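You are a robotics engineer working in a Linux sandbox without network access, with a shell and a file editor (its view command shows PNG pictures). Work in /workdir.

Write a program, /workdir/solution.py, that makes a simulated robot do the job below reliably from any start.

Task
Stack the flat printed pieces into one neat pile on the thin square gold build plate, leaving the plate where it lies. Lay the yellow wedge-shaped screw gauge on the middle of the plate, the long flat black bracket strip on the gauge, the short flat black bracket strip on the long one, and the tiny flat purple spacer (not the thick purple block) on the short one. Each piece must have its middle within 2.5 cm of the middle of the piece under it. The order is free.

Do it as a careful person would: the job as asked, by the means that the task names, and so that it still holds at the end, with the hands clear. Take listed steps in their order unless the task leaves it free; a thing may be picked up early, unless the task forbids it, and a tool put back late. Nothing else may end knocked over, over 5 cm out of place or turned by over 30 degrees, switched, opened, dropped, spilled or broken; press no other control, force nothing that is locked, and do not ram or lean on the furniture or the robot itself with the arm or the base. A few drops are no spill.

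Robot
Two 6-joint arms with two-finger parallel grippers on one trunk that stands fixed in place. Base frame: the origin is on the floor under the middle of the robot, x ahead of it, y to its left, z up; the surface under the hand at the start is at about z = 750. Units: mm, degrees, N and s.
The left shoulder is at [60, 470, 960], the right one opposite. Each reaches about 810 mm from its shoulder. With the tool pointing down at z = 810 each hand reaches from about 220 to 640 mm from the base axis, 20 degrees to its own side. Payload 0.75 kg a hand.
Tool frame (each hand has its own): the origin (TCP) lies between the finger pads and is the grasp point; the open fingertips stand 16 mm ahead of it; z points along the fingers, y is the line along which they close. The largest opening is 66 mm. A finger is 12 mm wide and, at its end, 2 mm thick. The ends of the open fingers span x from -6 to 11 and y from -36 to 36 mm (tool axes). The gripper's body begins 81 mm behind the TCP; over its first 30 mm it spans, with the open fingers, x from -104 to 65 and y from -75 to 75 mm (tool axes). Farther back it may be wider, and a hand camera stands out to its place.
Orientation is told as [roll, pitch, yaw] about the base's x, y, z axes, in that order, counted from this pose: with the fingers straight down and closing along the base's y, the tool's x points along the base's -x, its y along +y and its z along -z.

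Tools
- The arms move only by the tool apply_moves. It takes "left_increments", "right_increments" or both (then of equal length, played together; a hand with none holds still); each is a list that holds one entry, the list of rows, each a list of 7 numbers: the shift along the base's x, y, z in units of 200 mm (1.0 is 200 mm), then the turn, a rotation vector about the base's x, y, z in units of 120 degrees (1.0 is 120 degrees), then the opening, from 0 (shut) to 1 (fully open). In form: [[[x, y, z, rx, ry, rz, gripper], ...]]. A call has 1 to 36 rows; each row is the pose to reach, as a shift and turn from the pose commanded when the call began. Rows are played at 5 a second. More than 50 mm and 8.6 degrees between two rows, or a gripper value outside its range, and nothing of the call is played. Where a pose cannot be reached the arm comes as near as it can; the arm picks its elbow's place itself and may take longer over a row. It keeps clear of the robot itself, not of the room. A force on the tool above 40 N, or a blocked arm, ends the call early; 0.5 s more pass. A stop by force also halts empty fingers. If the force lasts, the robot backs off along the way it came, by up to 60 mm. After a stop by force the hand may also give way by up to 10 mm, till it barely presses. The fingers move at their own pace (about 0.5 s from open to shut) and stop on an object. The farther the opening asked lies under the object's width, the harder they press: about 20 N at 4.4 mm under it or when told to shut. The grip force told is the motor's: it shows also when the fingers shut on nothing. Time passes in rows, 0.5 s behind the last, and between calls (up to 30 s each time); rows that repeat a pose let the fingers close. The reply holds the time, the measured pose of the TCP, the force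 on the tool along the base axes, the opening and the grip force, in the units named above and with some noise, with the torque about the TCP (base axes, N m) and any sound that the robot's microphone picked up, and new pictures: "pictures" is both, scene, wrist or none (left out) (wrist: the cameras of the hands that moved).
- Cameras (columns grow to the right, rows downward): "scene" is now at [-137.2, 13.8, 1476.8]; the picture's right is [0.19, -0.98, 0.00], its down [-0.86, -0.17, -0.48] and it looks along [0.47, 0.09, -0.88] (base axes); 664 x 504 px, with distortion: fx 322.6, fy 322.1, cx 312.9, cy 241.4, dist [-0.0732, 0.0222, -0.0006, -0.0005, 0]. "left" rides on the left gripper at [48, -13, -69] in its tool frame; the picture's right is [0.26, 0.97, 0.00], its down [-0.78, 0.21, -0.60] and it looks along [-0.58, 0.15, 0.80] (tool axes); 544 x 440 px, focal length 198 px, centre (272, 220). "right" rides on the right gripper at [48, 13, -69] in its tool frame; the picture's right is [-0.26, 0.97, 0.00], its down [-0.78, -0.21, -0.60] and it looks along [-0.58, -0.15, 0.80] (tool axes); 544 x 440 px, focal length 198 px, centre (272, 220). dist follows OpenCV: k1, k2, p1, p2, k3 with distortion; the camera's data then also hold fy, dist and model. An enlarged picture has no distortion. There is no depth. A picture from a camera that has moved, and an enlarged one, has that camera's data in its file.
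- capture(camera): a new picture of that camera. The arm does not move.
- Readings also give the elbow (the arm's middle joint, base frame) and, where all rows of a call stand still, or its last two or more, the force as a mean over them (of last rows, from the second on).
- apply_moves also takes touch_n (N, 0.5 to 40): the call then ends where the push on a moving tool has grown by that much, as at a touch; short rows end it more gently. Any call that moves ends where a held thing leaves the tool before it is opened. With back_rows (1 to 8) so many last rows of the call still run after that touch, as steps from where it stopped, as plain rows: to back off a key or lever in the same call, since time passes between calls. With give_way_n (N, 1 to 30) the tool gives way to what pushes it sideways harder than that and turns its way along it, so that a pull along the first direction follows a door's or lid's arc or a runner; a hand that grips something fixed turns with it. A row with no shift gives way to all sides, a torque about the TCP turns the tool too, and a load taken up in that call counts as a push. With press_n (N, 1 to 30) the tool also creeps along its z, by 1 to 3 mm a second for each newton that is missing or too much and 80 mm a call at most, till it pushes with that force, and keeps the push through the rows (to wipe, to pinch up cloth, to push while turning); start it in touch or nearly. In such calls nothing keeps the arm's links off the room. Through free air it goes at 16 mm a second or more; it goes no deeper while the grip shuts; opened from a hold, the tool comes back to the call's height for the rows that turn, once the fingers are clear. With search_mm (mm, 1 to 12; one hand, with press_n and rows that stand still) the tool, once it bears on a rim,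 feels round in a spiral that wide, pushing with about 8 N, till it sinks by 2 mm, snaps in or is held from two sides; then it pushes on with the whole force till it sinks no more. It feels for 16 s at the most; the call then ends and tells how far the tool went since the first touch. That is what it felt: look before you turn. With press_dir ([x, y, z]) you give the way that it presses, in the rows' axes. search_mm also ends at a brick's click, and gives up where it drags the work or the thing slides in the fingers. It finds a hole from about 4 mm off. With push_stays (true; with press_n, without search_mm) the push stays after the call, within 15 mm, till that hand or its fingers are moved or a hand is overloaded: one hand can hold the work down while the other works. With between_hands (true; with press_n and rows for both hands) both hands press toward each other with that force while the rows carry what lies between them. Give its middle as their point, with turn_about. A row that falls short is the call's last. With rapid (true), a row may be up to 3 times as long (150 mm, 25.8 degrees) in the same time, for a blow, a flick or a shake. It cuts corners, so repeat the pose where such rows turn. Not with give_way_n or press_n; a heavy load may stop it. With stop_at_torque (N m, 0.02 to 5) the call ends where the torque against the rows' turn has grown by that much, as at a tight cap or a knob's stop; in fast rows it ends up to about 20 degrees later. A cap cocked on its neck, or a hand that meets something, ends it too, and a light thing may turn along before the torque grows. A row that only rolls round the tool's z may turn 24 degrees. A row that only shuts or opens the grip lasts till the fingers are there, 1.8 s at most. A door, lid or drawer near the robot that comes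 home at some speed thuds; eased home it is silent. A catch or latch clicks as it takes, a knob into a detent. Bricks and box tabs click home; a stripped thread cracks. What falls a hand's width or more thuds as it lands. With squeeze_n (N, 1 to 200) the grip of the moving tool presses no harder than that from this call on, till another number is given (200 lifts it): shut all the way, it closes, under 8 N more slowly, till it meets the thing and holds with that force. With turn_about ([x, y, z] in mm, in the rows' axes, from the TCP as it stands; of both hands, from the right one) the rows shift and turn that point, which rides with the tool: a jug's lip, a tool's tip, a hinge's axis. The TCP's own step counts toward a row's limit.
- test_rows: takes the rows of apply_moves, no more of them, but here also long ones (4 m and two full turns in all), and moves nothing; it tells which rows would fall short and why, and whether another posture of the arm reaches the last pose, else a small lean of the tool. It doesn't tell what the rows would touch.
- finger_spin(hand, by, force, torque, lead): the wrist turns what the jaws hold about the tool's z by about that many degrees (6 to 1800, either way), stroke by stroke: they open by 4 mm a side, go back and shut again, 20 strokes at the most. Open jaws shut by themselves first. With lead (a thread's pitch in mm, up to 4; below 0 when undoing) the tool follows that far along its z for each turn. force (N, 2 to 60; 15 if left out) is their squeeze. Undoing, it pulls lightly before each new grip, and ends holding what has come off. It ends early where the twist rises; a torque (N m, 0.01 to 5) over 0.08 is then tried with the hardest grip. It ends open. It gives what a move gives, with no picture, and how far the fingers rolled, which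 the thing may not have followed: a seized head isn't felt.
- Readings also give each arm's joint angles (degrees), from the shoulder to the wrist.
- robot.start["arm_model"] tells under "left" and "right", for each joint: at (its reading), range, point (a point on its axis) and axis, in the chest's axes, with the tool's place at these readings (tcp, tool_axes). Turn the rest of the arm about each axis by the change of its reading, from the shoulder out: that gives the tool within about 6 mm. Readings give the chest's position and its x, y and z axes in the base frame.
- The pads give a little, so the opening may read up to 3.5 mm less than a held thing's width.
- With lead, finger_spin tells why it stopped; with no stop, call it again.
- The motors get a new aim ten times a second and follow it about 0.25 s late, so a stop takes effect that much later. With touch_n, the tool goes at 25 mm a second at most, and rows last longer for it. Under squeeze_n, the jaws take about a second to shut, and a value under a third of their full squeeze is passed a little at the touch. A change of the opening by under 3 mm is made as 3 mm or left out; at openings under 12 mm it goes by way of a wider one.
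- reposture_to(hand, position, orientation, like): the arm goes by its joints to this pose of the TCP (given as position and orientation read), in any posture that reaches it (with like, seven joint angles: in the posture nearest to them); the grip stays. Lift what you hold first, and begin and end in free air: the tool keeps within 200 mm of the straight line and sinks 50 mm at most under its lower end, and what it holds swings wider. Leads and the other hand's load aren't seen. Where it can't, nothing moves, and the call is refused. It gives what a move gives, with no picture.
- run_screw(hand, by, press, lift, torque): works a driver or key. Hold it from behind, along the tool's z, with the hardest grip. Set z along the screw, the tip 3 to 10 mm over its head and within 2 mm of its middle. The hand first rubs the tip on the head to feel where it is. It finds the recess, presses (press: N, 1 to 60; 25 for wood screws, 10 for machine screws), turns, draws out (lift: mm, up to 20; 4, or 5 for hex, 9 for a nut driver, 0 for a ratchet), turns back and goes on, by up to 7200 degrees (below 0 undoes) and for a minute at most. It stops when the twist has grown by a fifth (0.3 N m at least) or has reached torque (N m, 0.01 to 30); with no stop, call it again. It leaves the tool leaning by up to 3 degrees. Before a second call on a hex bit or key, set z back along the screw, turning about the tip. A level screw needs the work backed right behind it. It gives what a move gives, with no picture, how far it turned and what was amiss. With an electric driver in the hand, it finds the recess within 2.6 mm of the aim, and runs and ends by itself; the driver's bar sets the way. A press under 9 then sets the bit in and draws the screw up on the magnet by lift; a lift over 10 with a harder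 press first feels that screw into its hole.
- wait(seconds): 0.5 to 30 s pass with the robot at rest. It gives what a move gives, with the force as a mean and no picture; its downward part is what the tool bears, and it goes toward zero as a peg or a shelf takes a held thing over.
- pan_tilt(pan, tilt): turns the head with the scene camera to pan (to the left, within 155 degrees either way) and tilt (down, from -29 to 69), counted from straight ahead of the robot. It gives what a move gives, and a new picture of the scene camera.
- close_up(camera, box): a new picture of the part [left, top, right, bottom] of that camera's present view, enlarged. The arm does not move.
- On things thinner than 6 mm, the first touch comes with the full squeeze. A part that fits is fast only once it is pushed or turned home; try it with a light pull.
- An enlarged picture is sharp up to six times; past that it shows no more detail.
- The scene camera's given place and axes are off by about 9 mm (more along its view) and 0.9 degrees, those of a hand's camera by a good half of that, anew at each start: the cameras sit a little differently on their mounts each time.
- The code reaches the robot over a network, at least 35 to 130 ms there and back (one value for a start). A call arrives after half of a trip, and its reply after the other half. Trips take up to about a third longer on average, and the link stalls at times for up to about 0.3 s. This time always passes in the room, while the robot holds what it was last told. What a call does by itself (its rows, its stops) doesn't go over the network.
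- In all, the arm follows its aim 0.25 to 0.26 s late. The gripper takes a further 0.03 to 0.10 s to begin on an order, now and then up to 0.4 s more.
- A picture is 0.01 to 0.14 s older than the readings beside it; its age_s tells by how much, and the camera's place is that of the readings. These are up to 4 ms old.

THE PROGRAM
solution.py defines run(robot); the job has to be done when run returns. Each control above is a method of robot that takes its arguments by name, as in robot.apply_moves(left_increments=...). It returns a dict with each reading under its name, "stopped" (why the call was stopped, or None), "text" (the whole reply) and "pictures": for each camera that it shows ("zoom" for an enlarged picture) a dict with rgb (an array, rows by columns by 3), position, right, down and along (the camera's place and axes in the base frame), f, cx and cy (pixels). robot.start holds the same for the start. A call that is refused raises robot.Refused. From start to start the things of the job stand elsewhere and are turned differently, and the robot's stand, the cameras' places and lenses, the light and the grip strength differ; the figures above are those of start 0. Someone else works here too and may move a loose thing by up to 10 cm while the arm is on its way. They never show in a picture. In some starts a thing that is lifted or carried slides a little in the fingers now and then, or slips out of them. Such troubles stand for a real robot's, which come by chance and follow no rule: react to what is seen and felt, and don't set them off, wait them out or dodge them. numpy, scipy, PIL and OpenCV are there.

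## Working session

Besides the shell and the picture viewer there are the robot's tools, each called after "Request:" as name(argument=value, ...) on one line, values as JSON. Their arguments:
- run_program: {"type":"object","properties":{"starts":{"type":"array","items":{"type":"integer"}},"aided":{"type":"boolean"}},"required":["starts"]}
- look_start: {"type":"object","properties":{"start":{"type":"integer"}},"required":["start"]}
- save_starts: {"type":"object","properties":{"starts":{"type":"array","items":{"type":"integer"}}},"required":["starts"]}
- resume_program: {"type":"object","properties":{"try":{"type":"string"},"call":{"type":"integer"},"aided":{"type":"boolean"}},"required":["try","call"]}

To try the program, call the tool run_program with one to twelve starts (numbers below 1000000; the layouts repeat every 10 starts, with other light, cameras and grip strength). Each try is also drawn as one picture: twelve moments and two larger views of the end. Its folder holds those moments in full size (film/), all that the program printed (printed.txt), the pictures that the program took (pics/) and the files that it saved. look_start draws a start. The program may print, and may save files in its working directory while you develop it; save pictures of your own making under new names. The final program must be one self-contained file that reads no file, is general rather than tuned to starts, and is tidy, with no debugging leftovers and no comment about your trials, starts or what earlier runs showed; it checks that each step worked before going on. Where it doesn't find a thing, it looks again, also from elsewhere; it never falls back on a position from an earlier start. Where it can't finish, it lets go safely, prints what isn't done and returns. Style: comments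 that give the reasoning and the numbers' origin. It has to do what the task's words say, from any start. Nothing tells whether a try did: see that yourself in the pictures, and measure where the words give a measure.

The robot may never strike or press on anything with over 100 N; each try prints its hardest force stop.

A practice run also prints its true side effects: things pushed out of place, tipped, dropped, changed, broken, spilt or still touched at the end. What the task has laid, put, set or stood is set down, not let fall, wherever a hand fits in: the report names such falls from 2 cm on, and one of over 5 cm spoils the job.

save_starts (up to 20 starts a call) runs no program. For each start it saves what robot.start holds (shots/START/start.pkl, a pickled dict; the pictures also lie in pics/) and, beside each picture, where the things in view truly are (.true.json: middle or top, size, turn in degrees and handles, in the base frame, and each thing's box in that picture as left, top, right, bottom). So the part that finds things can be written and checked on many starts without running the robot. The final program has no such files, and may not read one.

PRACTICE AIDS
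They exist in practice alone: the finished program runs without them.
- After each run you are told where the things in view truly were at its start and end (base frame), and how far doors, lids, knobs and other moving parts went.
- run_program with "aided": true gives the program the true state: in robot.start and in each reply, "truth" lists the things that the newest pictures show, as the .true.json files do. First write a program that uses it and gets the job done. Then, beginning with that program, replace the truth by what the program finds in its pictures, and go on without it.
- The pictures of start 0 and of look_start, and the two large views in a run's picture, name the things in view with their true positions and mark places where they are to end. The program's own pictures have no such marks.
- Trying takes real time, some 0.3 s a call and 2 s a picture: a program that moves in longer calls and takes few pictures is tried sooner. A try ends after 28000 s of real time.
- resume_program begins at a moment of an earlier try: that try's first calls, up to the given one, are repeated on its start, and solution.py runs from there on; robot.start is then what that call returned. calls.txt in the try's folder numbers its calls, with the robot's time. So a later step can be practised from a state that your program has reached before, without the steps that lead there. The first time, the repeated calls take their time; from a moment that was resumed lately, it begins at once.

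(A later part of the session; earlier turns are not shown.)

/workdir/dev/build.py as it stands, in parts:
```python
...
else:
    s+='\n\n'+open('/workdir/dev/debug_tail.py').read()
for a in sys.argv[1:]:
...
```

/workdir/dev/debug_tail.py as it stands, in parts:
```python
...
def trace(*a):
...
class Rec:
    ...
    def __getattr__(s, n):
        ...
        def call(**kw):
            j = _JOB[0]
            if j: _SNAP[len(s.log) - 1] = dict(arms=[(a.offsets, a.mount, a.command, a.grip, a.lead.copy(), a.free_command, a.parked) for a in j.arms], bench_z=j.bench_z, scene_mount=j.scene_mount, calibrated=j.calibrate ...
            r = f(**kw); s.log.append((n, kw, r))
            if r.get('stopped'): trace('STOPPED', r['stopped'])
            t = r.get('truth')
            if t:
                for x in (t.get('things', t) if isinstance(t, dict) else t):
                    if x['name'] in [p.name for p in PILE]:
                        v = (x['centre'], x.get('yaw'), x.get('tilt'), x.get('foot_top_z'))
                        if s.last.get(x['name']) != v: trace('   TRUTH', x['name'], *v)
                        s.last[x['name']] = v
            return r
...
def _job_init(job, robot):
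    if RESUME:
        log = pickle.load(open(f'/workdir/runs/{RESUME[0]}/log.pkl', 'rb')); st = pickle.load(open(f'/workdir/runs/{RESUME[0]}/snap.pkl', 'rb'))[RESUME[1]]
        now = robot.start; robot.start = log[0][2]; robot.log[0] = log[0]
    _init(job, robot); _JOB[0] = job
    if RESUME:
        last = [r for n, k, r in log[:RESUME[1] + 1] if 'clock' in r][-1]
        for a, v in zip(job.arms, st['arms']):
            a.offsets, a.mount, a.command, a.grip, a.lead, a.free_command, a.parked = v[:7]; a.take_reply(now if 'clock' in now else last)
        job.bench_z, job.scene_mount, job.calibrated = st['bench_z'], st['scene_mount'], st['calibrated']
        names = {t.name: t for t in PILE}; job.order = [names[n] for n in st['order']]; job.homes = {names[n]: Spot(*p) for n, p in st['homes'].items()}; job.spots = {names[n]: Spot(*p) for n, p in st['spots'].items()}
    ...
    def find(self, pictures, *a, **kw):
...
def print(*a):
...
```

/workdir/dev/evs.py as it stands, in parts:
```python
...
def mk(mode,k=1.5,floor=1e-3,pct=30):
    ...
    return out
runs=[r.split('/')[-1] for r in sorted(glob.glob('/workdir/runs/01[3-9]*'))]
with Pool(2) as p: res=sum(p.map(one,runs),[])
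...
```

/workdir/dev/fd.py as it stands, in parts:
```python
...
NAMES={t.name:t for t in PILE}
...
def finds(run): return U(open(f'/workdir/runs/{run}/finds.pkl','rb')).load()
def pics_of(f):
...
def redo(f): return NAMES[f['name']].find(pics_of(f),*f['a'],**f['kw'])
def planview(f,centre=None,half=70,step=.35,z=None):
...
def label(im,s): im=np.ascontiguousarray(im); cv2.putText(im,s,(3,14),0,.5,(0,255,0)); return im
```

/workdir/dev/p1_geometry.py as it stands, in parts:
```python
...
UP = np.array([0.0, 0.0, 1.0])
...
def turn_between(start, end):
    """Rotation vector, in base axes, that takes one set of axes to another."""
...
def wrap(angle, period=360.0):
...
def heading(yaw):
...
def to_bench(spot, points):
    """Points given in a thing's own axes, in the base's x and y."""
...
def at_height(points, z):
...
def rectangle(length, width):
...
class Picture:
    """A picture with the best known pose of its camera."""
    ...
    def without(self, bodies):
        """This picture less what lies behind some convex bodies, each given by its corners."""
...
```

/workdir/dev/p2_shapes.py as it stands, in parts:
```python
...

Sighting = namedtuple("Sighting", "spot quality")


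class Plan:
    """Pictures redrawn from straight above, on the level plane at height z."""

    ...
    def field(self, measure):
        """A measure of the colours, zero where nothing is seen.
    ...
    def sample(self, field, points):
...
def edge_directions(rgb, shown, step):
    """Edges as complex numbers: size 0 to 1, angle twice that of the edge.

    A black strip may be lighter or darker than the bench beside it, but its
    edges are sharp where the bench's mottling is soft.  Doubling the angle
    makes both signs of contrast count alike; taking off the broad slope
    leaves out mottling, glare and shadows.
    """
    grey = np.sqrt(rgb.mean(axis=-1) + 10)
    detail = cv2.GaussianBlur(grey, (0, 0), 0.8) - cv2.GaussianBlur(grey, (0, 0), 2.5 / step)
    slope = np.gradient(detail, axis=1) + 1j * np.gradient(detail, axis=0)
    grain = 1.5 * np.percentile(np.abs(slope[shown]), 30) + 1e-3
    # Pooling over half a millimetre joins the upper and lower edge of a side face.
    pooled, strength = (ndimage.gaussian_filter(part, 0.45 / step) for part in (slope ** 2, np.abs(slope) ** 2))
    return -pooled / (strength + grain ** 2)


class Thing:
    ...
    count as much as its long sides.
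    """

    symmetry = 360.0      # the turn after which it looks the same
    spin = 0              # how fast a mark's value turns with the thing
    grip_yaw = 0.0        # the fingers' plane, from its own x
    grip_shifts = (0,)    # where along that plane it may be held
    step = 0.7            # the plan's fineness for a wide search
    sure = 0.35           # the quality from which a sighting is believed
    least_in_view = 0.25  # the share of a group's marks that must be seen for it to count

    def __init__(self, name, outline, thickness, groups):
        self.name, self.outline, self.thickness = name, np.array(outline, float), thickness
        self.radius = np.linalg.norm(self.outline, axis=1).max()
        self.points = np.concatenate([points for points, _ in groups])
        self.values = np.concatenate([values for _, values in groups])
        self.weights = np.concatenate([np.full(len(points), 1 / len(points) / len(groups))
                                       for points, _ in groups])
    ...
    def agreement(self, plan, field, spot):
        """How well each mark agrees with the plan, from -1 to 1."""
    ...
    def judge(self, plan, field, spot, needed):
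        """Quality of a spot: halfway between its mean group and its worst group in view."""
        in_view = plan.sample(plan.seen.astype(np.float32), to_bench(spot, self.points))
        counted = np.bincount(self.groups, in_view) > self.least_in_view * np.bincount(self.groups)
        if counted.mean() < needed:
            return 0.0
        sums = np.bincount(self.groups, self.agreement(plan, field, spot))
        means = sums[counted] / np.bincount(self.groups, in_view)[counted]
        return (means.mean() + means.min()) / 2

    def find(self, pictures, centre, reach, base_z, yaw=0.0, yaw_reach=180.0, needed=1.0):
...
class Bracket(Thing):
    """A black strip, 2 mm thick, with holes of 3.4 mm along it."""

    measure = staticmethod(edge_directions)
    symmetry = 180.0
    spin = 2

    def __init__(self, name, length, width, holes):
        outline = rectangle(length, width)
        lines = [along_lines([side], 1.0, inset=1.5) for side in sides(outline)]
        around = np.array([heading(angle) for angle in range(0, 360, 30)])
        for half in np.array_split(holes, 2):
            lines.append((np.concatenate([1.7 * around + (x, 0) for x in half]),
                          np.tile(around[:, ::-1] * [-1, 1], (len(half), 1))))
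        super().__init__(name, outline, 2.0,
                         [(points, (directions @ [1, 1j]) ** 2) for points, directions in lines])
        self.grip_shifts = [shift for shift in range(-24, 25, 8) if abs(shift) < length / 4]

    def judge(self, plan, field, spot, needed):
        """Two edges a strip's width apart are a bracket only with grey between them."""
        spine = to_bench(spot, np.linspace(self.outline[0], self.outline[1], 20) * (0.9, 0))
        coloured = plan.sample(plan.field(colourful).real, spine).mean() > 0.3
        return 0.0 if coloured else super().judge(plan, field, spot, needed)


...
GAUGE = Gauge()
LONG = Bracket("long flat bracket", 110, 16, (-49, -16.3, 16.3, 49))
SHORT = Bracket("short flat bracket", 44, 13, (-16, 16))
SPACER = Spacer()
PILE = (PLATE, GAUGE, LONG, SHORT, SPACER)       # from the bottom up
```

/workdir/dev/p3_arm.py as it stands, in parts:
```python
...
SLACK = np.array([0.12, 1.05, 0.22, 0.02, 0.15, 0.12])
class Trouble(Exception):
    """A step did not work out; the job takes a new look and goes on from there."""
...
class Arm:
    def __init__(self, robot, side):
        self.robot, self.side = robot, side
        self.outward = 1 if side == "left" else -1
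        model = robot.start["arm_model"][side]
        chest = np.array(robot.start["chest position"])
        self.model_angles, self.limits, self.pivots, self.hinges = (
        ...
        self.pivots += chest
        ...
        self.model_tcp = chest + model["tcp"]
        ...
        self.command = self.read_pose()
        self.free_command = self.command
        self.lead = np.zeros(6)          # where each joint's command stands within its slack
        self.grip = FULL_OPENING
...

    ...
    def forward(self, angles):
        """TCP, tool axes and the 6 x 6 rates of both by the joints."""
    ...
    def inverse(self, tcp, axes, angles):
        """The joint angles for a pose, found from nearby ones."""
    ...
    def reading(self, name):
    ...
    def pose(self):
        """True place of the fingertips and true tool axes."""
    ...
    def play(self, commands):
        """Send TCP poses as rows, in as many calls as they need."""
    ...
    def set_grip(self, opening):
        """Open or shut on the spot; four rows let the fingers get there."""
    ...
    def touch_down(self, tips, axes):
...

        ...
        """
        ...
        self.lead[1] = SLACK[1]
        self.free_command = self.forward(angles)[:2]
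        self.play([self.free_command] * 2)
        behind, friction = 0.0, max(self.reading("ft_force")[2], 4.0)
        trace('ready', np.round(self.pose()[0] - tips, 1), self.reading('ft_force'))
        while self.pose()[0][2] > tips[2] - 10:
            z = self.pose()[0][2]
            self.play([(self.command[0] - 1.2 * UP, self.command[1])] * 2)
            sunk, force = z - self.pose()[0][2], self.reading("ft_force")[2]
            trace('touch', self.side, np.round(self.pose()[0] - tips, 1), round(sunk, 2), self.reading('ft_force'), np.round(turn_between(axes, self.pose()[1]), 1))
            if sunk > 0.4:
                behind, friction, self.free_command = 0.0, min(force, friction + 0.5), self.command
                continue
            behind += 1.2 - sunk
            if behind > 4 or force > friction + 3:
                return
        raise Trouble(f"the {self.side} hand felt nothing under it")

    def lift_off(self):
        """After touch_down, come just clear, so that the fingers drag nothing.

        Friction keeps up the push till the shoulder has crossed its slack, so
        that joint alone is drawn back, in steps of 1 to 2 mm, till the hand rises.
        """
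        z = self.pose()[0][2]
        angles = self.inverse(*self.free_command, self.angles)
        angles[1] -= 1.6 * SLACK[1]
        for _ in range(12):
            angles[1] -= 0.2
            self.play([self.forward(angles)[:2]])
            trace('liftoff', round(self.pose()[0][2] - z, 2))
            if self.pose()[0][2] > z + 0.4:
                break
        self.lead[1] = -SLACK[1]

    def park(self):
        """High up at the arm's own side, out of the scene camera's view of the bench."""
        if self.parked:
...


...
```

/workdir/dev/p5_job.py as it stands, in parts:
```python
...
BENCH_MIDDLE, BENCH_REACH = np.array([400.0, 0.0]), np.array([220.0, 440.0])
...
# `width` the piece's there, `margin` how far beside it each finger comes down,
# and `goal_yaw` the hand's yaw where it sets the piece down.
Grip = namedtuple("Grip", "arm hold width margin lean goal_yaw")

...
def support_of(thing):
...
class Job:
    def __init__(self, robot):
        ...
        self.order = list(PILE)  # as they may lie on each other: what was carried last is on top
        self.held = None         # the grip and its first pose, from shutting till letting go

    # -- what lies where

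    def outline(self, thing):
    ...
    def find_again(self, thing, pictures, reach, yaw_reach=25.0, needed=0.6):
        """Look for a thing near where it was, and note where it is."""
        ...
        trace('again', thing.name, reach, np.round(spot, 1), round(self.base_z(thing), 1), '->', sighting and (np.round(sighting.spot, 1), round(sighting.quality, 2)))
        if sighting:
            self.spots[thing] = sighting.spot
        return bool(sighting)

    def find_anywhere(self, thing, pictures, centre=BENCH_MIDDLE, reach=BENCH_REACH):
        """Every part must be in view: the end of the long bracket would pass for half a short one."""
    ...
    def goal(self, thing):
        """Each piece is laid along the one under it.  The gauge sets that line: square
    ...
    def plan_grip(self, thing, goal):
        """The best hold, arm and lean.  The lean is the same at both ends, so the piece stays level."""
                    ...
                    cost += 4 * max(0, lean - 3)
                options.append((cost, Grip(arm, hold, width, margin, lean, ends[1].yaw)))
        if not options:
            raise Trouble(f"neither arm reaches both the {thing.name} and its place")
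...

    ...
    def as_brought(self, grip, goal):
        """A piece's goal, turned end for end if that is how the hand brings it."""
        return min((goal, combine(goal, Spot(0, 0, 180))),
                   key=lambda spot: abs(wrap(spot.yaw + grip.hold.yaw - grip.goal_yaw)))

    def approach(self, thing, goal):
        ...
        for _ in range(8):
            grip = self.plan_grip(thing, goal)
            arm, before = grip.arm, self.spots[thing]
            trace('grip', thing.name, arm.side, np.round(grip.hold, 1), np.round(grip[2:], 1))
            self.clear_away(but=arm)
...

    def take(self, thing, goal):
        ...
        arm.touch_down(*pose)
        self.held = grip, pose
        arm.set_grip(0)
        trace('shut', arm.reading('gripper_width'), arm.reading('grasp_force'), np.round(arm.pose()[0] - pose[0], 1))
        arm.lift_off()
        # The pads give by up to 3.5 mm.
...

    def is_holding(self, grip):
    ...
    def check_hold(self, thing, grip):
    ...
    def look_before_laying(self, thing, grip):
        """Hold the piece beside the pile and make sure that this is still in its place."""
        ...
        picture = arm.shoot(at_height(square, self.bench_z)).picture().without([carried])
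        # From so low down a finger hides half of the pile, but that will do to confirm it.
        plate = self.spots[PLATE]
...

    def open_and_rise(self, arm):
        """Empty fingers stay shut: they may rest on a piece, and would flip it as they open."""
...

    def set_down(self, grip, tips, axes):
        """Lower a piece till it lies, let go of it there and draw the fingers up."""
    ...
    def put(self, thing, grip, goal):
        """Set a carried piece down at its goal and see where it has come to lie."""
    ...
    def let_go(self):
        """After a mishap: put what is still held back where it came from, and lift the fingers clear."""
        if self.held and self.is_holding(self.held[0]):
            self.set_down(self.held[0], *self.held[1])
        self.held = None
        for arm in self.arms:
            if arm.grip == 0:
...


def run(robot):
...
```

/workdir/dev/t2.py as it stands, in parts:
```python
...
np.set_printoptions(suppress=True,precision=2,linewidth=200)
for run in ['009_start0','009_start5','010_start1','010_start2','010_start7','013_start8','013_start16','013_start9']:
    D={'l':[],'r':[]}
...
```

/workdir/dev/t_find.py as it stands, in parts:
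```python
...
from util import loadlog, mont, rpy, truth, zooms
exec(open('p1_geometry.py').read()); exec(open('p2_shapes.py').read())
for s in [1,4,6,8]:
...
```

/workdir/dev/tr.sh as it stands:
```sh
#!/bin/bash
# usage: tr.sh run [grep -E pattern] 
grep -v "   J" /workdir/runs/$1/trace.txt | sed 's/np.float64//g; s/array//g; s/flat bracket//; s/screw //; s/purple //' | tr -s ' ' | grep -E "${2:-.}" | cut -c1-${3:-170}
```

```bash
cd /workdir/dev; cat > evs2.py <<'E'
exec(open('evs.py').read().split("V={")[0])
V={'old':mk('all'),'k.8':mk('all',.8)}
GAUGE.sure=-1
def one(run):
    fs=finds(run); out=[]
    last=[f for f in fs if len(f['pics'])>1][-1]; first=[f for f in fs if len(f['pics'])>1 and f['name']==SPACER.name][0]
    # complete pile, hidden altogether: what else would pass?
    pics=[Picture(*p[:3]) for p in last['pics']]
    c=last['a'][0]; z=last['a'][2]
    body=np.concatenate([at_height(rectangle(125,125)+c,h) for h in (z,z+15)])
    hid=[p.without([body]) for p in pics]
    for t in (SHORT,LONG):
        q=[];qt=[]
        for k,m in V.items():
            Bracket.measure=staticmethod(m)
            r=t.find(hid,BENCH_MIDDLE,BENCH_REACH,z); q.append((round(r.quality,2),np.round(r.spot).astype(int).tolist()))
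            r=t.find([Picture(*p[:3]) for p in first['pics']],BENCH_MIDDLE,BENCH_REACH,z); qt.append(round(r.quality,2))
        out.append(f"{run[4:]} {t.name[:5]} false {q} true {qt}")
    r=GAUGE.find(hid,BENCH_MIDDLE,BENCH_REACH,z); s=SPACER.find(hid,BENCH_MIDDLE,BENCH_REACH,z)
    out.append(f"    gauge false {r.quality:.2f} spacer false {s}")
    return out
runs=[r.split('/')[-1] for r in sorted(glob.glob('/workdir/runs/01[3-9]*')) if '013_start9' not in r]
with Pool(2) as p:
    for o in p.map(one,runs): print('\n'.join(o).replace('np.float64',''))
E
time python3 evs2.py
```

```text
start1 short false [((0.12), [526, -255, 86]), ((0.12), [526, -255, 87])] true [(0.78), (0.79)]
start1 long  false [(0.0, [495, 63, -86]), (0.0, [495, 63, -86])] true [(0.83), (0.83)]
    gauge false 0.26 spacer false None
start16 short false [((0.12), [526, -203, 86]), ((0.11), [526, -203, 86])] true [(0.85), (0.85)]
start16 long  false [((0.31), [354, 375, -1]), ((0.34), [354, 375, -2])] true [(0.84), (0.84)]
    gauge false 0.21 spacer false None
start8 short false [((0.21), [270, 111, 6]), ((0.24), [270, 111, 7])] true [(0.82), (0.82)]
start8 long  false [((0.27), [257, -50, 89]), ((0.31), [257, -50, 89])] true [(0.83), (0.83)]
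    gauge false 0.22 spacer false None
start20 short false [((0.11), [530, -151, 86]), ((0.1), [530, -151, 86])] true [(0.84), (0.84)]
start20 long  false [((0.21), [573, 173, -84]), ((0.21), [573, 173, -84])] true [(0.84), (0.84)]
    gauge false 0.23 spacer false None
start22 short false [((0.22), [574, 89, -86]), ((0.22), [574, 89, -86])] true [(0.84), (0.85)]
start22 long  false [(0.0, [497, 116, -86]), (0.0, [497, 116, -86])] true [(0.85), (0.85)]
    gauge false 0.23 spacer false None
start23 short false [((0.36), [283, 439, -80]), ((0.11), [530, -145, 87])] true [(0.84), (0.84)]
start23 long  false [(0.0, [496, 170, -86]), (0.0, [496, 170, -86])] true [(0.85), (0.85)]
    gauge false 0.22 spacer false None
start9 short false [((0.24), [265, -389, -2]), ((0.26), [265, -389, -2])] true [(0.84), (0.85)]
start9 long  false [((0.27), [255, 23, 90]), ((0.29), [255, 23, 90])] true [(0.82), (0.83)]
    gauge false 0.22 spacer false None
real	3m27.160s
user	5m52.077s
sys	0m5.776s
```

```bash
cd /workdir/dev; python3 - <<'E'
s=open('p2_shapes.py').read()
s=s.replace("    grain = 1.5 * np.percentile(np.abs(slope[shown]), 30) + 1e-3\n","    grain = np.percentile(np.abs(slope[shown]), 30) + 1e-3\n")
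s=s.replace("    sure = 0.35           # the quality from which a sighting is believed\n","    sure = SURE_ANYWHERE  # the quality from which a sighting near a known spot is believed\n")
s=s.replace('''Sighting = namedtuple("Sighting", "spot quality")
''','''Sighting = namedtuple("Sighting", "spot quality")

# A thing in the open has a quality of about 0.8; over a whole bench, chance gives up to 0.35.
SURE_ANYWHERE = 0.45
''')
s=s.replace('''    def __init__(self, name, length, width, holes):
''','''    def __init__(self, name, length, width, holes, sure):
''')
s=s.replace('''        self.grip_shifts = [shift for shift in range(-24, 25, 8) if abs(shift) < length / 4]
''','''        self.grip_shifts = [shift for shift in range(-24, 25, 8) if abs(shift) < length / 4]
        self.sure = sure
''')
s=s.replace('''LONG = Bracket("long flat bracket", 110, 16, (-49, -16.3, 16.3, 49))
SHORT = Bracket("short flat bracket", 44, 13, (-16, 16))
''','''# Black on black, and in the hand's shadow, a bracket's quality is only about 0.4.
LONG = Bracket("long flat bracket", 110, 16, (-49, -16.3, 16.3, 49), sure=0.35)
SHORT = Bracket("short flat bracket", 44, 13, (-16, 16), sure=0.27)
''')
open('p2_shapes.py','w').write(s)

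s=open('p5_job.py').read()
s=s.replace('''        if sighting:
            self.spots[thing] = sighting.spot
            self.homes.setdefault(thing, sighting.spot)
        return bool(sighting)
''','''        if not sighting or sighting.quality < SURE_ANYWHERE:
            return False
        self.spots[thing] = sighting.spot
        self.homes.setdefault(thing, sighting.spot)
        return True
''')
open('p5_job.py','w').write(s)

s=open('p3_arm.py').read()
old=s[s.index("        self.free_command = self.forward(angles)[:2]\n        self.play([self.free_command] * 2)"):s.index("    def park(self)")]
new='''        free_command = self.forward(angles)[:2]
        self.play([free_command] * 2)
        behind, friction = 0.0, max(self.reading("ft_force")[2], 4.0)
        trace('ready', np.round(self.pose()[0] - tips, 1), self.reading('ft_force'))
        while self.pose()[0][2] > tips[2] - 10:
            z = self.pose()[0][2]
            self.play([(self.command[0] - 1.2 * UP, self.command[1])] * 2)
            sunk, force = z - self.pose()[0][2], self.reading("ft_force")[2]
            trace('touch', self.side, np.round(self.pose()[0] - tips, 1), round(sunk, 2), self.reading('ft_force'), np.round(turn_between(axes, self.pose()[1]), 1))
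            if sunk > 0.4:
                behind, friction, free_command = 0.0, min(force, friction + 0.5), self.command
                continue
            behind += 1.2 - sunk
            if behind > 4 or force > friction + 3:
                # Back to the last command that still sank: fingers that shut under a push jolt.
                return self.play([free_command] * 2)
        raise Trouble(f"the {self.side} hand felt nothing under it")

    def lift_off(self):
        """After touch_down, come just clear, so that the fingers drag nothing.

        Friction keeps up the push till the shoulder has crossed its slack, so
        that joint alone is drawn back, in steps of 1 to 2 mm, till the hand rises.
        """
        z = self.pose()[0][2]
        angles = self.inverse(*self.command, self.angles)
        angles[1] -= 1.6 * SLACK[1]
        for _ in range(12):
            angles[1] -= 0.2
            self.play([self.forward(angles)[:2]])
            trace('liftoff', round(self.pose()[0][2] - z, 2))
            if self.pose()[0][2] > z + 0.4:
                break
        self.lead[1] = -SLACK[1]

'''
s=s.replace(old,new).replace("        self.free_command = self.command\n","")
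open('p3_arm.py','w').write(s)
s=open('p5_job.py').read()
s=s.replace('''        self.held = grip, pose
        arm.set_grip(0)
''','''        self.held = grip, pose
        trace('eased back', np.round(arm.pose()[0] - pose[0], 1), arm.reading('ft_force'))
        arm.set_grip(0)
''')
open('p5_job.py','w').write(s)
s=open('debug_tail.py').read()
s=s.replace('a.free_command, a.parked)','None, a.parked)').replace('a.free_command, a.parked = v[:7];','_, a.parked = v[:7];')
open('debug_tail.py','w').write(s)
E
grep -n free_command p*.py debug_tail.py; python3 build.py ROUNDS=8; cd ..; dev/tr.sh 014_start22 "again|anywhere|shut|eased|PRINT|STOP|grip|retry" 130 | awk -F'[][]' '$2>=42' | grep -v "again spacer 12\|again gold build plate 12" | head -60
```

```text
p3_arm.py:240:        free_command = self.forward(angles)[:2]
p3_arm.py:241:        self.play([free_command] * 2)
p3_arm.py:250:                behind, friction, free_command = 0.0, min(force, friction + 0.5), self.command
p3_arm.py:255:                return self.play([free_command] * 2)
1489 lines
[43] again gauge 25 [372.6 235.5 -90. ] 749.1 -> (([372.3, 235.9, -90.3]), (0.9))
[43] grip gauge left [ 8.6 -3.1 189. ] [ 31.2 6. 3. -12.8]
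[45] again gauge 12 [372.3 235.9 -90.3] 749.1 -> None
[45] grip gauge left [ 8.6 -3.1 189. ] [ 31.2 6. 3. -12.8]
[48] again gauge 25 [372.3 235.9 -90.3] 749.1 -> None
[48] PRINT Taking a new look: the gauge is not where it was.
[58] again short 12 [365.5 74.9 -0. ] 749.1 -> (([365.4, 74.8, 0.1]), (0.85))
[58] again long 12 [ 337.7 -178.1 -0.1] 749.1 -> (([ 337.9, -178.1, -0.2]), (0.87))
[58] again gauge 12 [372.3 235.9 -90.3] 749.1 -> None
[58] anywhere gauge (([413.4, 279.7, -92.3]), (0.83))
[58] again gauge 12 [413.4 279.7 -92.3] 749.1 -> (([413.4, 279.7, -92.3]), (0.87))
[58] grip gauge left [ 8.6 -3.1 189. ] [ 31.2 6. 3. -12.7]
[60] again gauge 25 [413.4 279.7 -92.3] 749.1 -> (([412.7, 280.1, -92.6]), (0.89))
[60] grip gauge left [ 8.6 -3.1 189. ] [ 31.2 6. 3. -12.7]
[62] again gauge 12 [412.7 280.1 -92.6] 749.1 -> (([412.4, 280.2, -92.7]), (0.87))
[73] shut 32.0 25.3 [-0. -0.1 -0.2]
[78] again gold build plate 8 [319.6 -56.8 -12.7] 749.1 -> (([322.6, -57.2, -13.5]), (0.94))
[93] eased [ 2.1 -0.8 1.2] 32.0
[97] again gauge 15 [319.6 -56.8 158.3] 750.1 -> (([321.3, -57.5, 158.6]), (0.85))
[97] grip long right [0. 0. 0.] [ 15.5 6. 0. -12.4]
[102] again long 25 [ 337.9 -178.1 -0.2] 749.1 -> (([ 336.7, -178.4, -0.2]), (0.44))
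[102] grip long right [0. 0. 0.] [ 15.5 6. 0. -12.4]
[104] again long 12 [ 336.7 -178.4 -0.2] 749.1 -> (([ 336.6, -178.6, -0.1]), (0.43))
[115] shut 15.0 25.1 [-0.9 -0.1 -0.3]
[120] again gauge 8 [321.3 -57.5 158.6] 750.1 -> (([315. , -57.7, 159. ]), (0.89))
[134] eased [-1. -2.3 -0.3] 15.0
[138] again long 15 [315. -57.7 -12. ] 753.1 -> (([315.1, -60.6, -12.4]), (0.71))
[138] grip short left [-8. 0. 0.] [ 12.5 6. 6. -12.4]
[143] again short 25 [365.4 74.8 0.1] 749.1 -> (([365.5, 75. , -0.2]), (0.86))
[143] grip short left [-8. 0. 0.] [ 12.5 6. 6. -12.4]
[145] again short 12 [365.5 75. -0.2] 749.1 -> (([365.4, 75.1, -0.1]), (0.82))
[157] shut 11.9 25.3 [ 2.1 -1.3 -0.5]
[164] again long 8 [315.1 -60.6 -12.4] 753.1 -> (([315.1, -60.6, -12.7]), (0.59))
[180] eased [ 0.9 -1.5 0.8] 11.9
[184] again short 15 [315.1 -60.6 -12.7] 755.1 -> (([314.8, -61.7, -12.4]), (0.43))
[184] grip spacer right [0. 0. 0.] [ 9.5 6. 0. -12.4]
[189] again spacer 25 [ 410.5 -319.1 35.9] 749.1 -> (([ 408.4, -320.4, 35.6]), 0.97)
[189] grip spacer right [0. 0. 0.] [ 9.5 6. 0. -12.4]
[203] shut 8.8 24.8 [ 3.7 -0.7 0.4]
[208] again short 8 [314.8 -61.7 -12.4] 755.1 -> None
[208] PRINT Taking a new look: the short is not where it was.
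[219] eased [-2.2 -1.2 0.6] 8.8
[232] anywhere spacer (([ 406.9, -322.3, 35.7]), 0.95)
[232] again short 12 [314.8 -61.7 -12.4] 755.1 -> (([314. , -61.3, -11.6]), (0.48))
[232] again long 12 [315.1 -60.6 -12.7] 753.1 -> (([315.1, -61.7, -12.3]), (0.62))
[232] again gauge 12 [315. -57.7 159. ] 750.1 -> (([320.9, -57.6, 158.2]), (0.8))
[232] grip spacer right [0. 0. 0.] [ 9.5 6. 0. -11.6]
[234] again spacer 25 [ 406.9 -322.3 35.8] 749.1 -> (([ 404.7, -323.4, 35.9]), 0.97)
[234] grip spacer right [0. 0. 0.] [ 9.5 6. 0. -11.6]
[246] shut 8.8 24.5 [ 1.7 -1.4 -0. ]
[250] again short 8 [314. -61.3 -11.6] 755.1 -> (([314.7, -61.8, -12.3]), (0.37))
[266] eased [-0.4 -1. 0.7] 8.8
[270] again spacer 15 [314.7 -61.8 -12.3] 757.1 -> (([314.6, -64.1, -12.5]), 0.99)
[281] again short 12 [314.7 -61.8 -12.3] 755.1 -> (([315.1, -61.2, -12.2]), (0.52))
[281] again long 12 [315.1 -61.7 -12.3] 753.1 -> (([315.2, -61.5, -12.4]), (0.63))
[281] again gauge 12 [320.9 -57.6 158.2] 750.1 -> (([321. , -57.1, 157.6]), (0.8))
[281] PRINT The pile is complete.
```

```bash
cd /workdir/dev; python3 - <<'E'
s=open('p5_job.py').read()
old=s[s.index("        # From so low down a finger hides half"):s.index("    def open_and_rise")]
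new='''        # From so low down a finger hides half of the pile.  That will do to confirm it, and
        # to aim at a narrow bracket; the plate and the gauge were measured better before.
        before = self.spots[support]
        if not self.find_again(support, [picture], 8, yaw_reach=6, needed=0.3):
            raise Trouble(f"the {support.name} is not where it was")
        if not isinstance(support, Bracket):
            self.spots[support] = before

'''
open('p5_job.py','w').write(s.replace(old,new))
E
cat > t.py <<'E'
exec(open('fd.py').read())
ims=[]
SHORT.sure=LONG.sure=-1
for run,calls in (('014_start22',(102,104,208)),('014_start9',(86,88,149))):
    row=[]
    for f in finds(run):
        if f['call'] in calls and len(f['a'])>3:
            r=redo(f); t=NAMES[f['name']]
            plan,im=planview(f,half=70,step=.3)
            for p in to_bench(r.spot,t.outline):
                cv2.circle(im,tuple(int(v) for v in (p-plan.origin)/plan.step),2,(0,0,255),-1)
            fld=plan.field(t.measure); inv=plan.sample(plan.seen.astype(np.float32), to_bench(r.spot, t.points))
            print(run,f['call'],(np.bincount(t.groups,t.agreement(plan,fld,r.spot))/(np.bincount(t.groups,inv)+1e-6)).round(2),(np.bincount(t.groups,inv)/np.bincount(t.groups)).round(2))
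            row.append(label(im,f"{f['call']} {r and round(r.quality,2)}"))
    ims.append(np.hstack(row))
cv2.imwrite('m.png',np.vstack(ims))
E
python3 t.py
```

```text
014_start22 102 [0.81 0.16 0.92 0.93 0.84 0.83] [1. 1. 1. 1. 1. 1.]
014_start22 104 [0.86 0.12 0.94 0.93 0.81 0.83] [1. 1. 1. 1. 1. 1.]
014_start22 208 [0.67 0.18 0.74 0.86 0.62 0.74] [1. 1. 1. 1. 1. 1.]
014_start9 86 [0.91 0.64 0.88 0.71 0.69 0.5 ] [1. 1. 1. 1. 1. 1.]
014_start9 88 [0.91 0.25 0.89 0.91 0.71 0.37] [1. 1. 1. 1. 1. 1.]
014_start9 149 [0.4  0.   0.63 0.   0.47 0.75] [0.63 0.   0.63 0.   0.5  0.5 ]
```

View /workdir/dev/m.png

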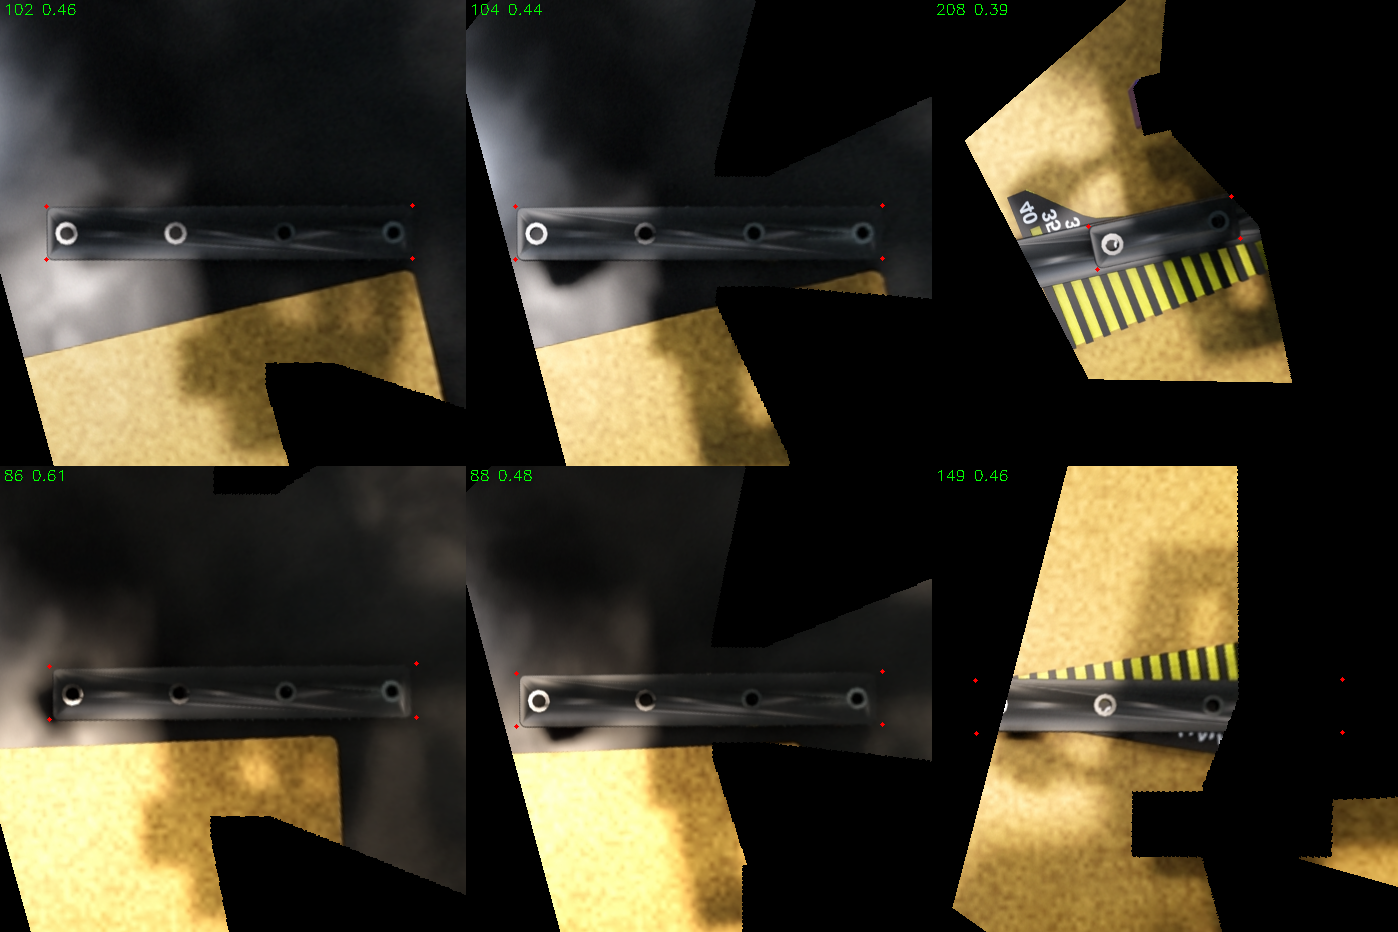

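```bash
cd /workdir/dev; python3 - <<'E'
s=open('p2_shapes.py').read()
s=s.replace('''        """Quality of a spot: halfway between its mean group and its worst group in view."""
''','''        """Quality of a spot: halfway between its mean group and its worst group in view.

        Unless all are needed, one group in five may be lost, as in the hand's shadow.
        """
''')
s=s.replace('''        means = sums[counted] / np.bincount(self.groups, in_view)[counted]
        return (means.mean() + means.min()) / 2
''','''        means = np.sort(sums[counted] / np.bincount(self.groups, in_view)[counted])
        return (means.mean() + means[len(means) // 5 if needed < 1 else 0]) / 2
''')
open('p2_shapes.py','w').write(s)
E
cat > evs.py <<'E'
exec(open('fd.py').read())
from multiprocessing import Pool
SHORT.sure=LONG.sure=GAUGE.sure=-1
def one(run):
    out=[]
    for f in finds(run):
        if len(f['a'])<4 or f['name'] not in (SHORT.name,LONG.name,GAUGE.name): continue
        tl,ts,tp=(f['truth'].get(n) for n in (LONG.name,SHORT.name,SPACER.name))
        if not tl or not ts or not tp: continue
        t=NAMES[f['name']]; son=756<ts[0][2]<760; lon=753.5<tl[0][2]<757; cases=[]
        if f['name']==SHORT.name and son: cases.append(('S on L'+(' cov' if 761<tp[0][2]<765 else ''),SHORT,f['a']))
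        elif f['name']==LONG.name and lon:
            cases.append(('L on G'+(' cov' if son else ''),LONG,f['a']))
            if ts[0][2]<753: a=list(f['a']); a[2]+=2; cases.append(('FALSE S on L',SHORT,a))
        elif f['r']: cases.append((t.name[:5]+' other',t,f['a']))
        if f['r'] and f['a'][1]!=8 and f['call']%2:
            for d in (33,-40):
                a=list(f['a']); a[0]=np.array(f['r'][0][:2])+(d if a[1]<20 else np.sign(d)*45)*heading(f['r'][0][2]); cases.append(('FALSE shifted '+t.name[:5],t,a))
        for tag,t,a in cases:
            r=t.find(pics_of(f),*a,**f['kw']); out.append((tag,run[4:],f['call'],a[1],len(f['pics']),r.quality))
    return out
runs=sys.argv[1:] or [r.split('/')[-1] for r in sorted(glob.glob('/workdir/runs/01[3-9]*')) if '013_start9' not in r]
with Pool(2) as p: res=sum(p.map(one,runs),[])
for tag in sorted({r[0] for r in res}):
    for kind,sel in (('hand',lambda r:r[4]==1 and r[3]>8),('hand8',lambda r:r[4]==1 and r[3]==8),('scene',lambda r:r[4]>1)):
        Q=np.sort([r[5] for r in res if r[0]==tag and sel(r)])
        if len(Q): print(tag,kind,len(Q),'low',Q[:3].round(2),'med',np.median(Q).round(2),'high',Q[-3:].round(2))
E
time python3 evs.py
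```

```text
FALSE S on L hand 7 low [0. 0. 0.] med 0.0 high [0.   0.   0.19]
FALSE shifted long  hand 26 low [0. 0. 0.] med 0.21 high [0.61 0.64 0.67]
FALSE shifted long  scene 22 low [0. 0. 0.] med 0.17 high [0.23 0.24 0.25]
FALSE shifted screw hand 32 low [0.17 0.18 0.2 ] med 0.31 high [0.56 0.62 0.88]
FALSE shifted screw scene 22 low [-0.29 -0.26  0.24] med 0.29 high [0.44 0.54 0.56]
FALSE shifted short hand 22 low [0.   0.14 0.14] med 0.22 high [0.33 0.36 0.36]
FALSE shifted short scene 22 low [0.13 0.13 0.15] med 0.18 high [0.36 0.68 0.72]
L on G hand 7 low [0.52 0.62 0.62] med 0.65 high [0.66 0.74 0.75]
L on G hand8 7 low [0.46 0.46 0.49] med 0.5 high [0.66 0.75 0.76]
L on G cov scene 11 low [0.55 0.59 0.59] med 0.67 high [0.72 0.73 0.73]
S on L hand 7 low [0.47 0.52 0.52] med 0.58 high [0.64 0.7  0.74]
S on L hand8 8 low [0.56 0.56 0.58] med 0.61 high [0.69 0.69 0.7 ]
S on L scene 4 low [0.54 0.55 0.58] med 0.57 high [0.55 0.58 0.62]
S on L cov scene 7 low [0.49 0.54 0.65] med 0.65 high [0.71 0.71 0.75]
long  other hand 17 low [0.52 0.7  0.76] med 0.82 high [0.86 0.86 0.87]
long  other scene 11 low [0.85 0.87 0.87] med 0.88 high [0.88 0.88 0.88]
screw other hand 23 low [0.8  0.81 0.81] med 0.84 high [0.88 0.89 0.9 ]
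screw other hand8 7 low [0.74 0.81 0.83] med 0.86 high [0.86 0.89 0.91]
screw other scene 22 low [0.76 0.76 0.76] med 0.82 high [0.89 0.89 0.89]
short other hand 14 low [0.77 0.83 0.84] med 0.86 high [0.88 0.88 0.88]
short other scene 11 low [0.8  0.83 0.85] med 0.85 high [0.86 0.86 0.87]
real	0m50.022s
user	1m35.039s
sys	0m2.406s
```

```bash
cd /workdir/dev; python3 - <<'E'
s=open('p2_shapes.py').read()
s=s.replace("holes, sure):","holes):").replace("        self.sure = sure\n","")
s=s.replace("# Black on black, and in the hand's shadow, a bracket's quality is only about 0.4.\n","").replace(", sure=0.35)",")").replace(", sure=0.27)",")")
s=s.replace('''    spin = 2

''','''    spin = 2
    sure = 0.35           # black on black and in shadow, it has only about 0.5

''')
open('p2_shapes.py','w').write(s)
s=open('p5_job.py').read()
s=s.replace('''# and `goal_yaw` the hand's yaw where it sets the piece down.
Grip = namedtuple("Grip", "arm hold width margin lean goal_yaw")''','''# and `yaws` the hand's where it takes the piece and where it sets it down.
Grip = namedtuple("Grip", "thing arm hold width margin lean yaws")''')
s=s.replace('''        self.held = None         # the grip and its first pose, from shutting till letting go
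''','''        self.held = None         # the grip and its first pose, from shutting till letting go
        self.grip = None         # the grip last planned
        self.failed = []         # the grips that each round ended with
''')
s=s.replace('''                options.append((cost, Grip(arm, hold, width, margin, lean, ends[1].yaw)))
''','''                # What fails again and again is tried the other way round, with other views and shadows.
                yaws = np.array([end.yaw for end in ends])
                cost += 1.5 * sum((np.abs(wrap(yaws - grip.yaws)) < 45).sum()
                                  for grip in self.failed if (grip.thing, grip.arm) == (thing, arm))
                options.append((cost, Grip(thing, arm, hold, width, margin, lean, yaws)))
''')
s=s.replace("grip.goal_yaw","grip.yaws[1]")
s=s.replace("            grip = self.plan_grip(thing, goal)\n","            grip = self.grip = self.plan_grip(thing, goal)\n")
s=s.replace("np.round(grip[2:], 1))","np.round([*grip[3:6], *grip.yaws], 1))")
s=s.replace('''        if self.held and self.is_holding(self.held[0]):
            self.set_down(self.held[0], *self.held[1])
        self.held = None
''','''        if self.grip:
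            self.failed.append(self.grip)
        if self.held and self.is_holding(self.held[0]):
            self.set_down(self.held[0], *self.held[1])
        self.held = self.grip = None
''')
open('p5_job.py','w').write(s)
E
sed -n '/# -- handling/,$p' p5_job.py
```

```text
    # -- handling

    def hand_pose(self, grip, spot, z):
        """Fingertips and tool axes that hold a piece at this spot, with its underside at z."""
        hand = combine(spot, grip.hold)
        # A leaning finger's end edge touches with its rear corner.
        lift = TIP_HALF_WIDTH * np.sin(np.radians(grip.lean))
        return at_height(middle(hand), z + lift), tool_axes(hand.yaw, grip.lean)

    def as_brought(self, grip, goal):
        """A piece's goal, turned end for end if that is how the hand brings it."""
        return min((goal, combine(goal, Spot(0, 0, 180))),
                   key=lambda spot: abs(wrap(spot.yaw + grip.hold.yaw - grip.yaws[1])))

    def approach(self, thing, goal):
        """Come down over a piece in stages, looking at each, as it may be moved meanwhile."""
        height = LOOK_HEIGHT
        for _ in range(8):
            grip = self.grip = self.plan_grip(thing, goal)
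            arm, before = grip.arm, self.spots[thing]
            trace('grip', thing.name, arm.side, np.round(grip.hold, 1), np.round([*grip[3:6], *grip.yaws], 1))
            self.clear_away(but=arm)
            tips, axes = self.hand_pose(grip, before, self.base_z(thing) + height)
            arm.rise_to(tips[2])
            arm.grip = FULL_OPENING if height == LOOK_HEIGHT else grip.width + 2 * grip.margin
            if height == LOOK_HEIGHT:
                arm.move(arm.within_reach(tips, axes), axes)
                if not self.look_at(arm, thing, 25):
                    raise Trouble(f"the {thing.name} is not where it was")
            else:
                arm.move(tips, axes, stride=15)
                if not self.look_at(arm, thing, 12):
                    height = LOOK_HEIGHT
                    continue
            shift, twist = distance(before, self.spots[thing]), abs(wrap(before.yaw - self.spots[thing].yaw))
            if height == HOVER_HEIGHT and shift < 4 and twist < 8:
                return grip
            height = HOVER_HEIGHT if shift < 25 else LOOK_HEIGHT
        raise Trouble(f"the {thing.name} does not stay in one place")

    def take(self, thing, goal):
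        grip = self.approach(thing, goal)
        arm, base_z = grip.arm, self.base_z(thing)
        pose = self.hand_pose(grip, self.spots[thing], base_z)
        arm.touch_down(*pose)
        self.held = grip, pose
        trace('eased back', np.round(arm.pose()[0] - pose[0], 1), arm.reading('ft_force'))
        arm.set_grip(0)
        trace('shut', arm.reading('gripper_width'), arm.reading('grasp_force'), np.round(arm.pose()[0] - pose[0], 1))
        arm.lift_off()
        # The pads give by up to 3.5 mm.
        if not -4.5 < arm.reading("gripper_width") - grip.width < 3.5:
            self.open_and_rise(arm)
            raise Trouble(f"the fingers did not close on the {thing.name}")
        del self.spots[thing]
        self.order.sort(key=lambda other: other is thing)
        arm.move(at_height(pose[0][:2], max(self.bench_z + CARRY_HEIGHT, base_z + 15)), stride=8)
        self.check_hold(thing, grip)
        return grip

    def is_holding(self, grip):
        return grip.width / 2 < grip.arm.reading("gripper_width")

    def check_hold(self, thing, grip):
        trace('hold', grip.arm.reading('gripper_width'), np.round(grip.arm.pose()[0], 1))
        if not self.is_holding(grip):
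            raise Trouble(f"the {thing.name} has slipped out")

    def look_before_laying(self, thing, grip):
        """Hold the piece beside the pile and make sure that this is still in its place."""
        arm, support = grip.arm, support_of(thing)
        tips, axes = self.hand_pose(grip, self.as_brought(grip, self.goal(thing)), self.bench_z + CARRY_HEIGHT)
        side = axes[:, 1] * np.sign(axes[:, 1] @ (arm.shoulder - tips))
        arm.move(arm.within_reach(tips + 32 * side - 10 * axes[:, 0] * (1, 1, 0), axes), axes)
        self.check_hold(thing, grip)
        square = rectangle(2, 2) * (support.radius + 10) + middle(self.spots[support])
        carried = body_of(thing, combine(arm.spot(), relative(grip.hold, Spot(0, 0, 0))), arm.pose()[0][2] - 1)
        picture = arm.shoot(at_height(square, self.bench_z)).picture().without([carried])
        # From so low down a finger hides half of the pile.  That will do to confirm it, and
        # to aim at a narrow bracket; the plate and the gauge were measured better before.
        before = self.spots[support]
        if not self.find_again(support, [picture], 8, yaw_reach=6, needed=0.3):
            raise Trouble(f"the {support.name} is not where it was")
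        if not isinstance(support, Bracket):
            self.spots[support] = before

    def open_and_rise(self, arm):
        """Empty fingers stay shut: they may rest on a piece, and would flip it as they open."""
        opening = arm.reading("gripper_width")
        if opening > 3:
            arm.set_grip(opening + 12)
        self.held = None
        trace('opened', np.round(arm.pose()[0], 1))
        arm.move(arm.pose()[0] + 15 * UP, stride=5)

    def set_down(self, grip, tips, axes):
        """Lower a piece till it lies, let go of it there and draw the fingers up."""
        arm = grip.arm
        arm.move(at_height(tips[:2], max(arm.pose()[0][2], tips[2] + 14)), axes)
        arm.touch_down(tips, axes)
        arm.lift_off()
        trace('eased', np.round(arm.pose()[0] - tips, 1), arm.reading('gripper_width'))
        self.open_and_rise(arm)

    def put(self, thing, grip, goal):
        """Set a carried piece down at its goal and see where it has come to lie."""
        arm, goal = grip.arm, self.as_brought(grip, goal)
        tips, axes = self.hand_pose(grip, goal, self.base_z(thing, goal))
        self.set_down(grip, tips, axes)
        self.spots[thing] = goal
        arm.grip = FULL_OPENING
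        arm.move(arm.within_reach(tips + 45 * UP, axes), axes)
        if not self.look_at(arm, thing, 15):
            raise Trouble(f"the {thing.name} is not seen where it was set down")

    def lay(self, thing):
        """Add a piece to the pile, after putting back whatever a mishap has left in its way."""
        for other in self.in_the_way(thing):
            self.put(other, self.take(other, self.homes[other]), self.homes[other])
        grip = self.take(thing, self.goal(thing))
        self.look_before_laying(thing, grip)
        self.put(thing, grip, self.goal(thing))
        if not self.is_laid(thing):
            raise Trouble(f"the {thing.name} does not lie in the middle of the {support_of(thing).name}")

    def let_go(self):
        """After a mishap: put what is still held back where it came from, and lift the fingers clear."""
        if self.grip:
            self.failed.append(self.grip)
        if self.held and self.is_holding(self.held[0]):
            self.set_down(self.held[0], *self.held[1])
        self.held = self.grip = None
        for arm in self.arms:
            if arm.grip == 0:
                # The opening does not tell empty fingers from a strip caught by its faces.
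                arm.rise_to(self.bench_z + 15)
                arm.set_grip(20)
            arm.rise_to(self.bench_z + LOOK_HEIGHT)


def run(robot):
    job = Job(robot)
    # The last round only lets go and looks.
    for rounds_left in range(ROUNDS, -1, -1):
        try:
            job.let_go()
            job.survey()
            if not job.still_to_lay():
                print("The pile is complete.")
                return
            if rounds_left:
                for thing in itertools.takewhile(job.spots.get, job.still_to_lay()):
                    job.lay(thing)
        except (Trouble, robot.Refused) as trouble:
            print(f"Taking a new look: {trouble}.")
    print("Not done. Still to be laid:", ", ".join(thing.name for thing in job.still_to_lay()))
```

```bash
cd /workdir/dev; python3 - <<'E'
s=open('p5_job.py').read()
s=s.replace('''        self.held = None         # the grip and its first pose, from shutting till letting go
        self.grip = None         # the grip last planned
''','''        self.grip = None         # the grip last planned
        self.taken_at = None     # the pose in which it shut, till it lets go
''')
s=s.replace("        self.held = grip, pose\n","        self.taken_at = pose\n")
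s=s.replace("        self.held = None\n        trace('opened'","        self.taken_at = None\n        trace('opened'")
s=s.replace('''        if self.held and self.is_holding(self.held[0]):
            self.set_down(self.held[0], *self.held[1])
        self.held = self.grip = None
''','''        if self.taken_at and self.is_holding(self.grip):
            self.set_down(self.grip.arm, *self.taken_at)
        self.grip = self.taken_at = None
''')
s=s.replace("self.check_hold(thing, grip)","self.check_hold(grip)").replace("def check_hold(self, thing, grip):","def check_hold(self, grip):").replace('f"the {thing.name} has slipped out"','f"the {grip.thing.name} has slipped out"')
s=s.replace('''    def look_before_laying(self, thing, grip):''','''    def look_before_laying(self, grip):''').replace("        arm, support = grip.arm, support_of(thing)\n","        thing, arm, support = grip.thing, grip.arm, support_of(grip.thing)\n")
s=s.replace('''    def set_down(self, grip, tips, axes):
        """Lower a piece till it lies, let go of it there and draw the fingers up."""
        arm = grip.arm
''','''    def set_down(self, arm, tips, axes):
        """Lower a piece till it lies, let go of it there and draw the fingers up."""
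''')
s=s.replace("    def put(self, thing, grip, goal):","    def put(self, grip, goal):").replace("        arm, goal = grip.arm, self.as_brought(grip, goal)\n","        thing, arm, goal = grip.thing, grip.arm, self.as_brought(grip, goal)\n").replace("self.set_down(grip, tips, axes)","self.set_down(arm, tips, axes)")
s=s.replace("self.put(other, self.take(","self.put(self.take(").replace("self.look_before_laying(thing, grip)","self.look_before_laying(grip)").replace("self.put(thing, grip, self.goal(thing))","self.put(grip, self.goal(thing))")
open('p5_job.py','w').write(s)
E
grep -n "held" p5_job.py; python3 build.py final; python3 -m pyflakes ../solution.py 2>&1 | head; python3 build.py ROUNDS=8
```

```text
102:        held to less while nothing lies on it, so that it is not in doubt later.
269:        It is held across, near its middle; lengthwise only if its sides are blocked.
442:        """After a mishap: put what is still held back where it came from, and lift the fingers clear."""
1415 lines
python3.13: No module named pyflakes
1499 lines
```

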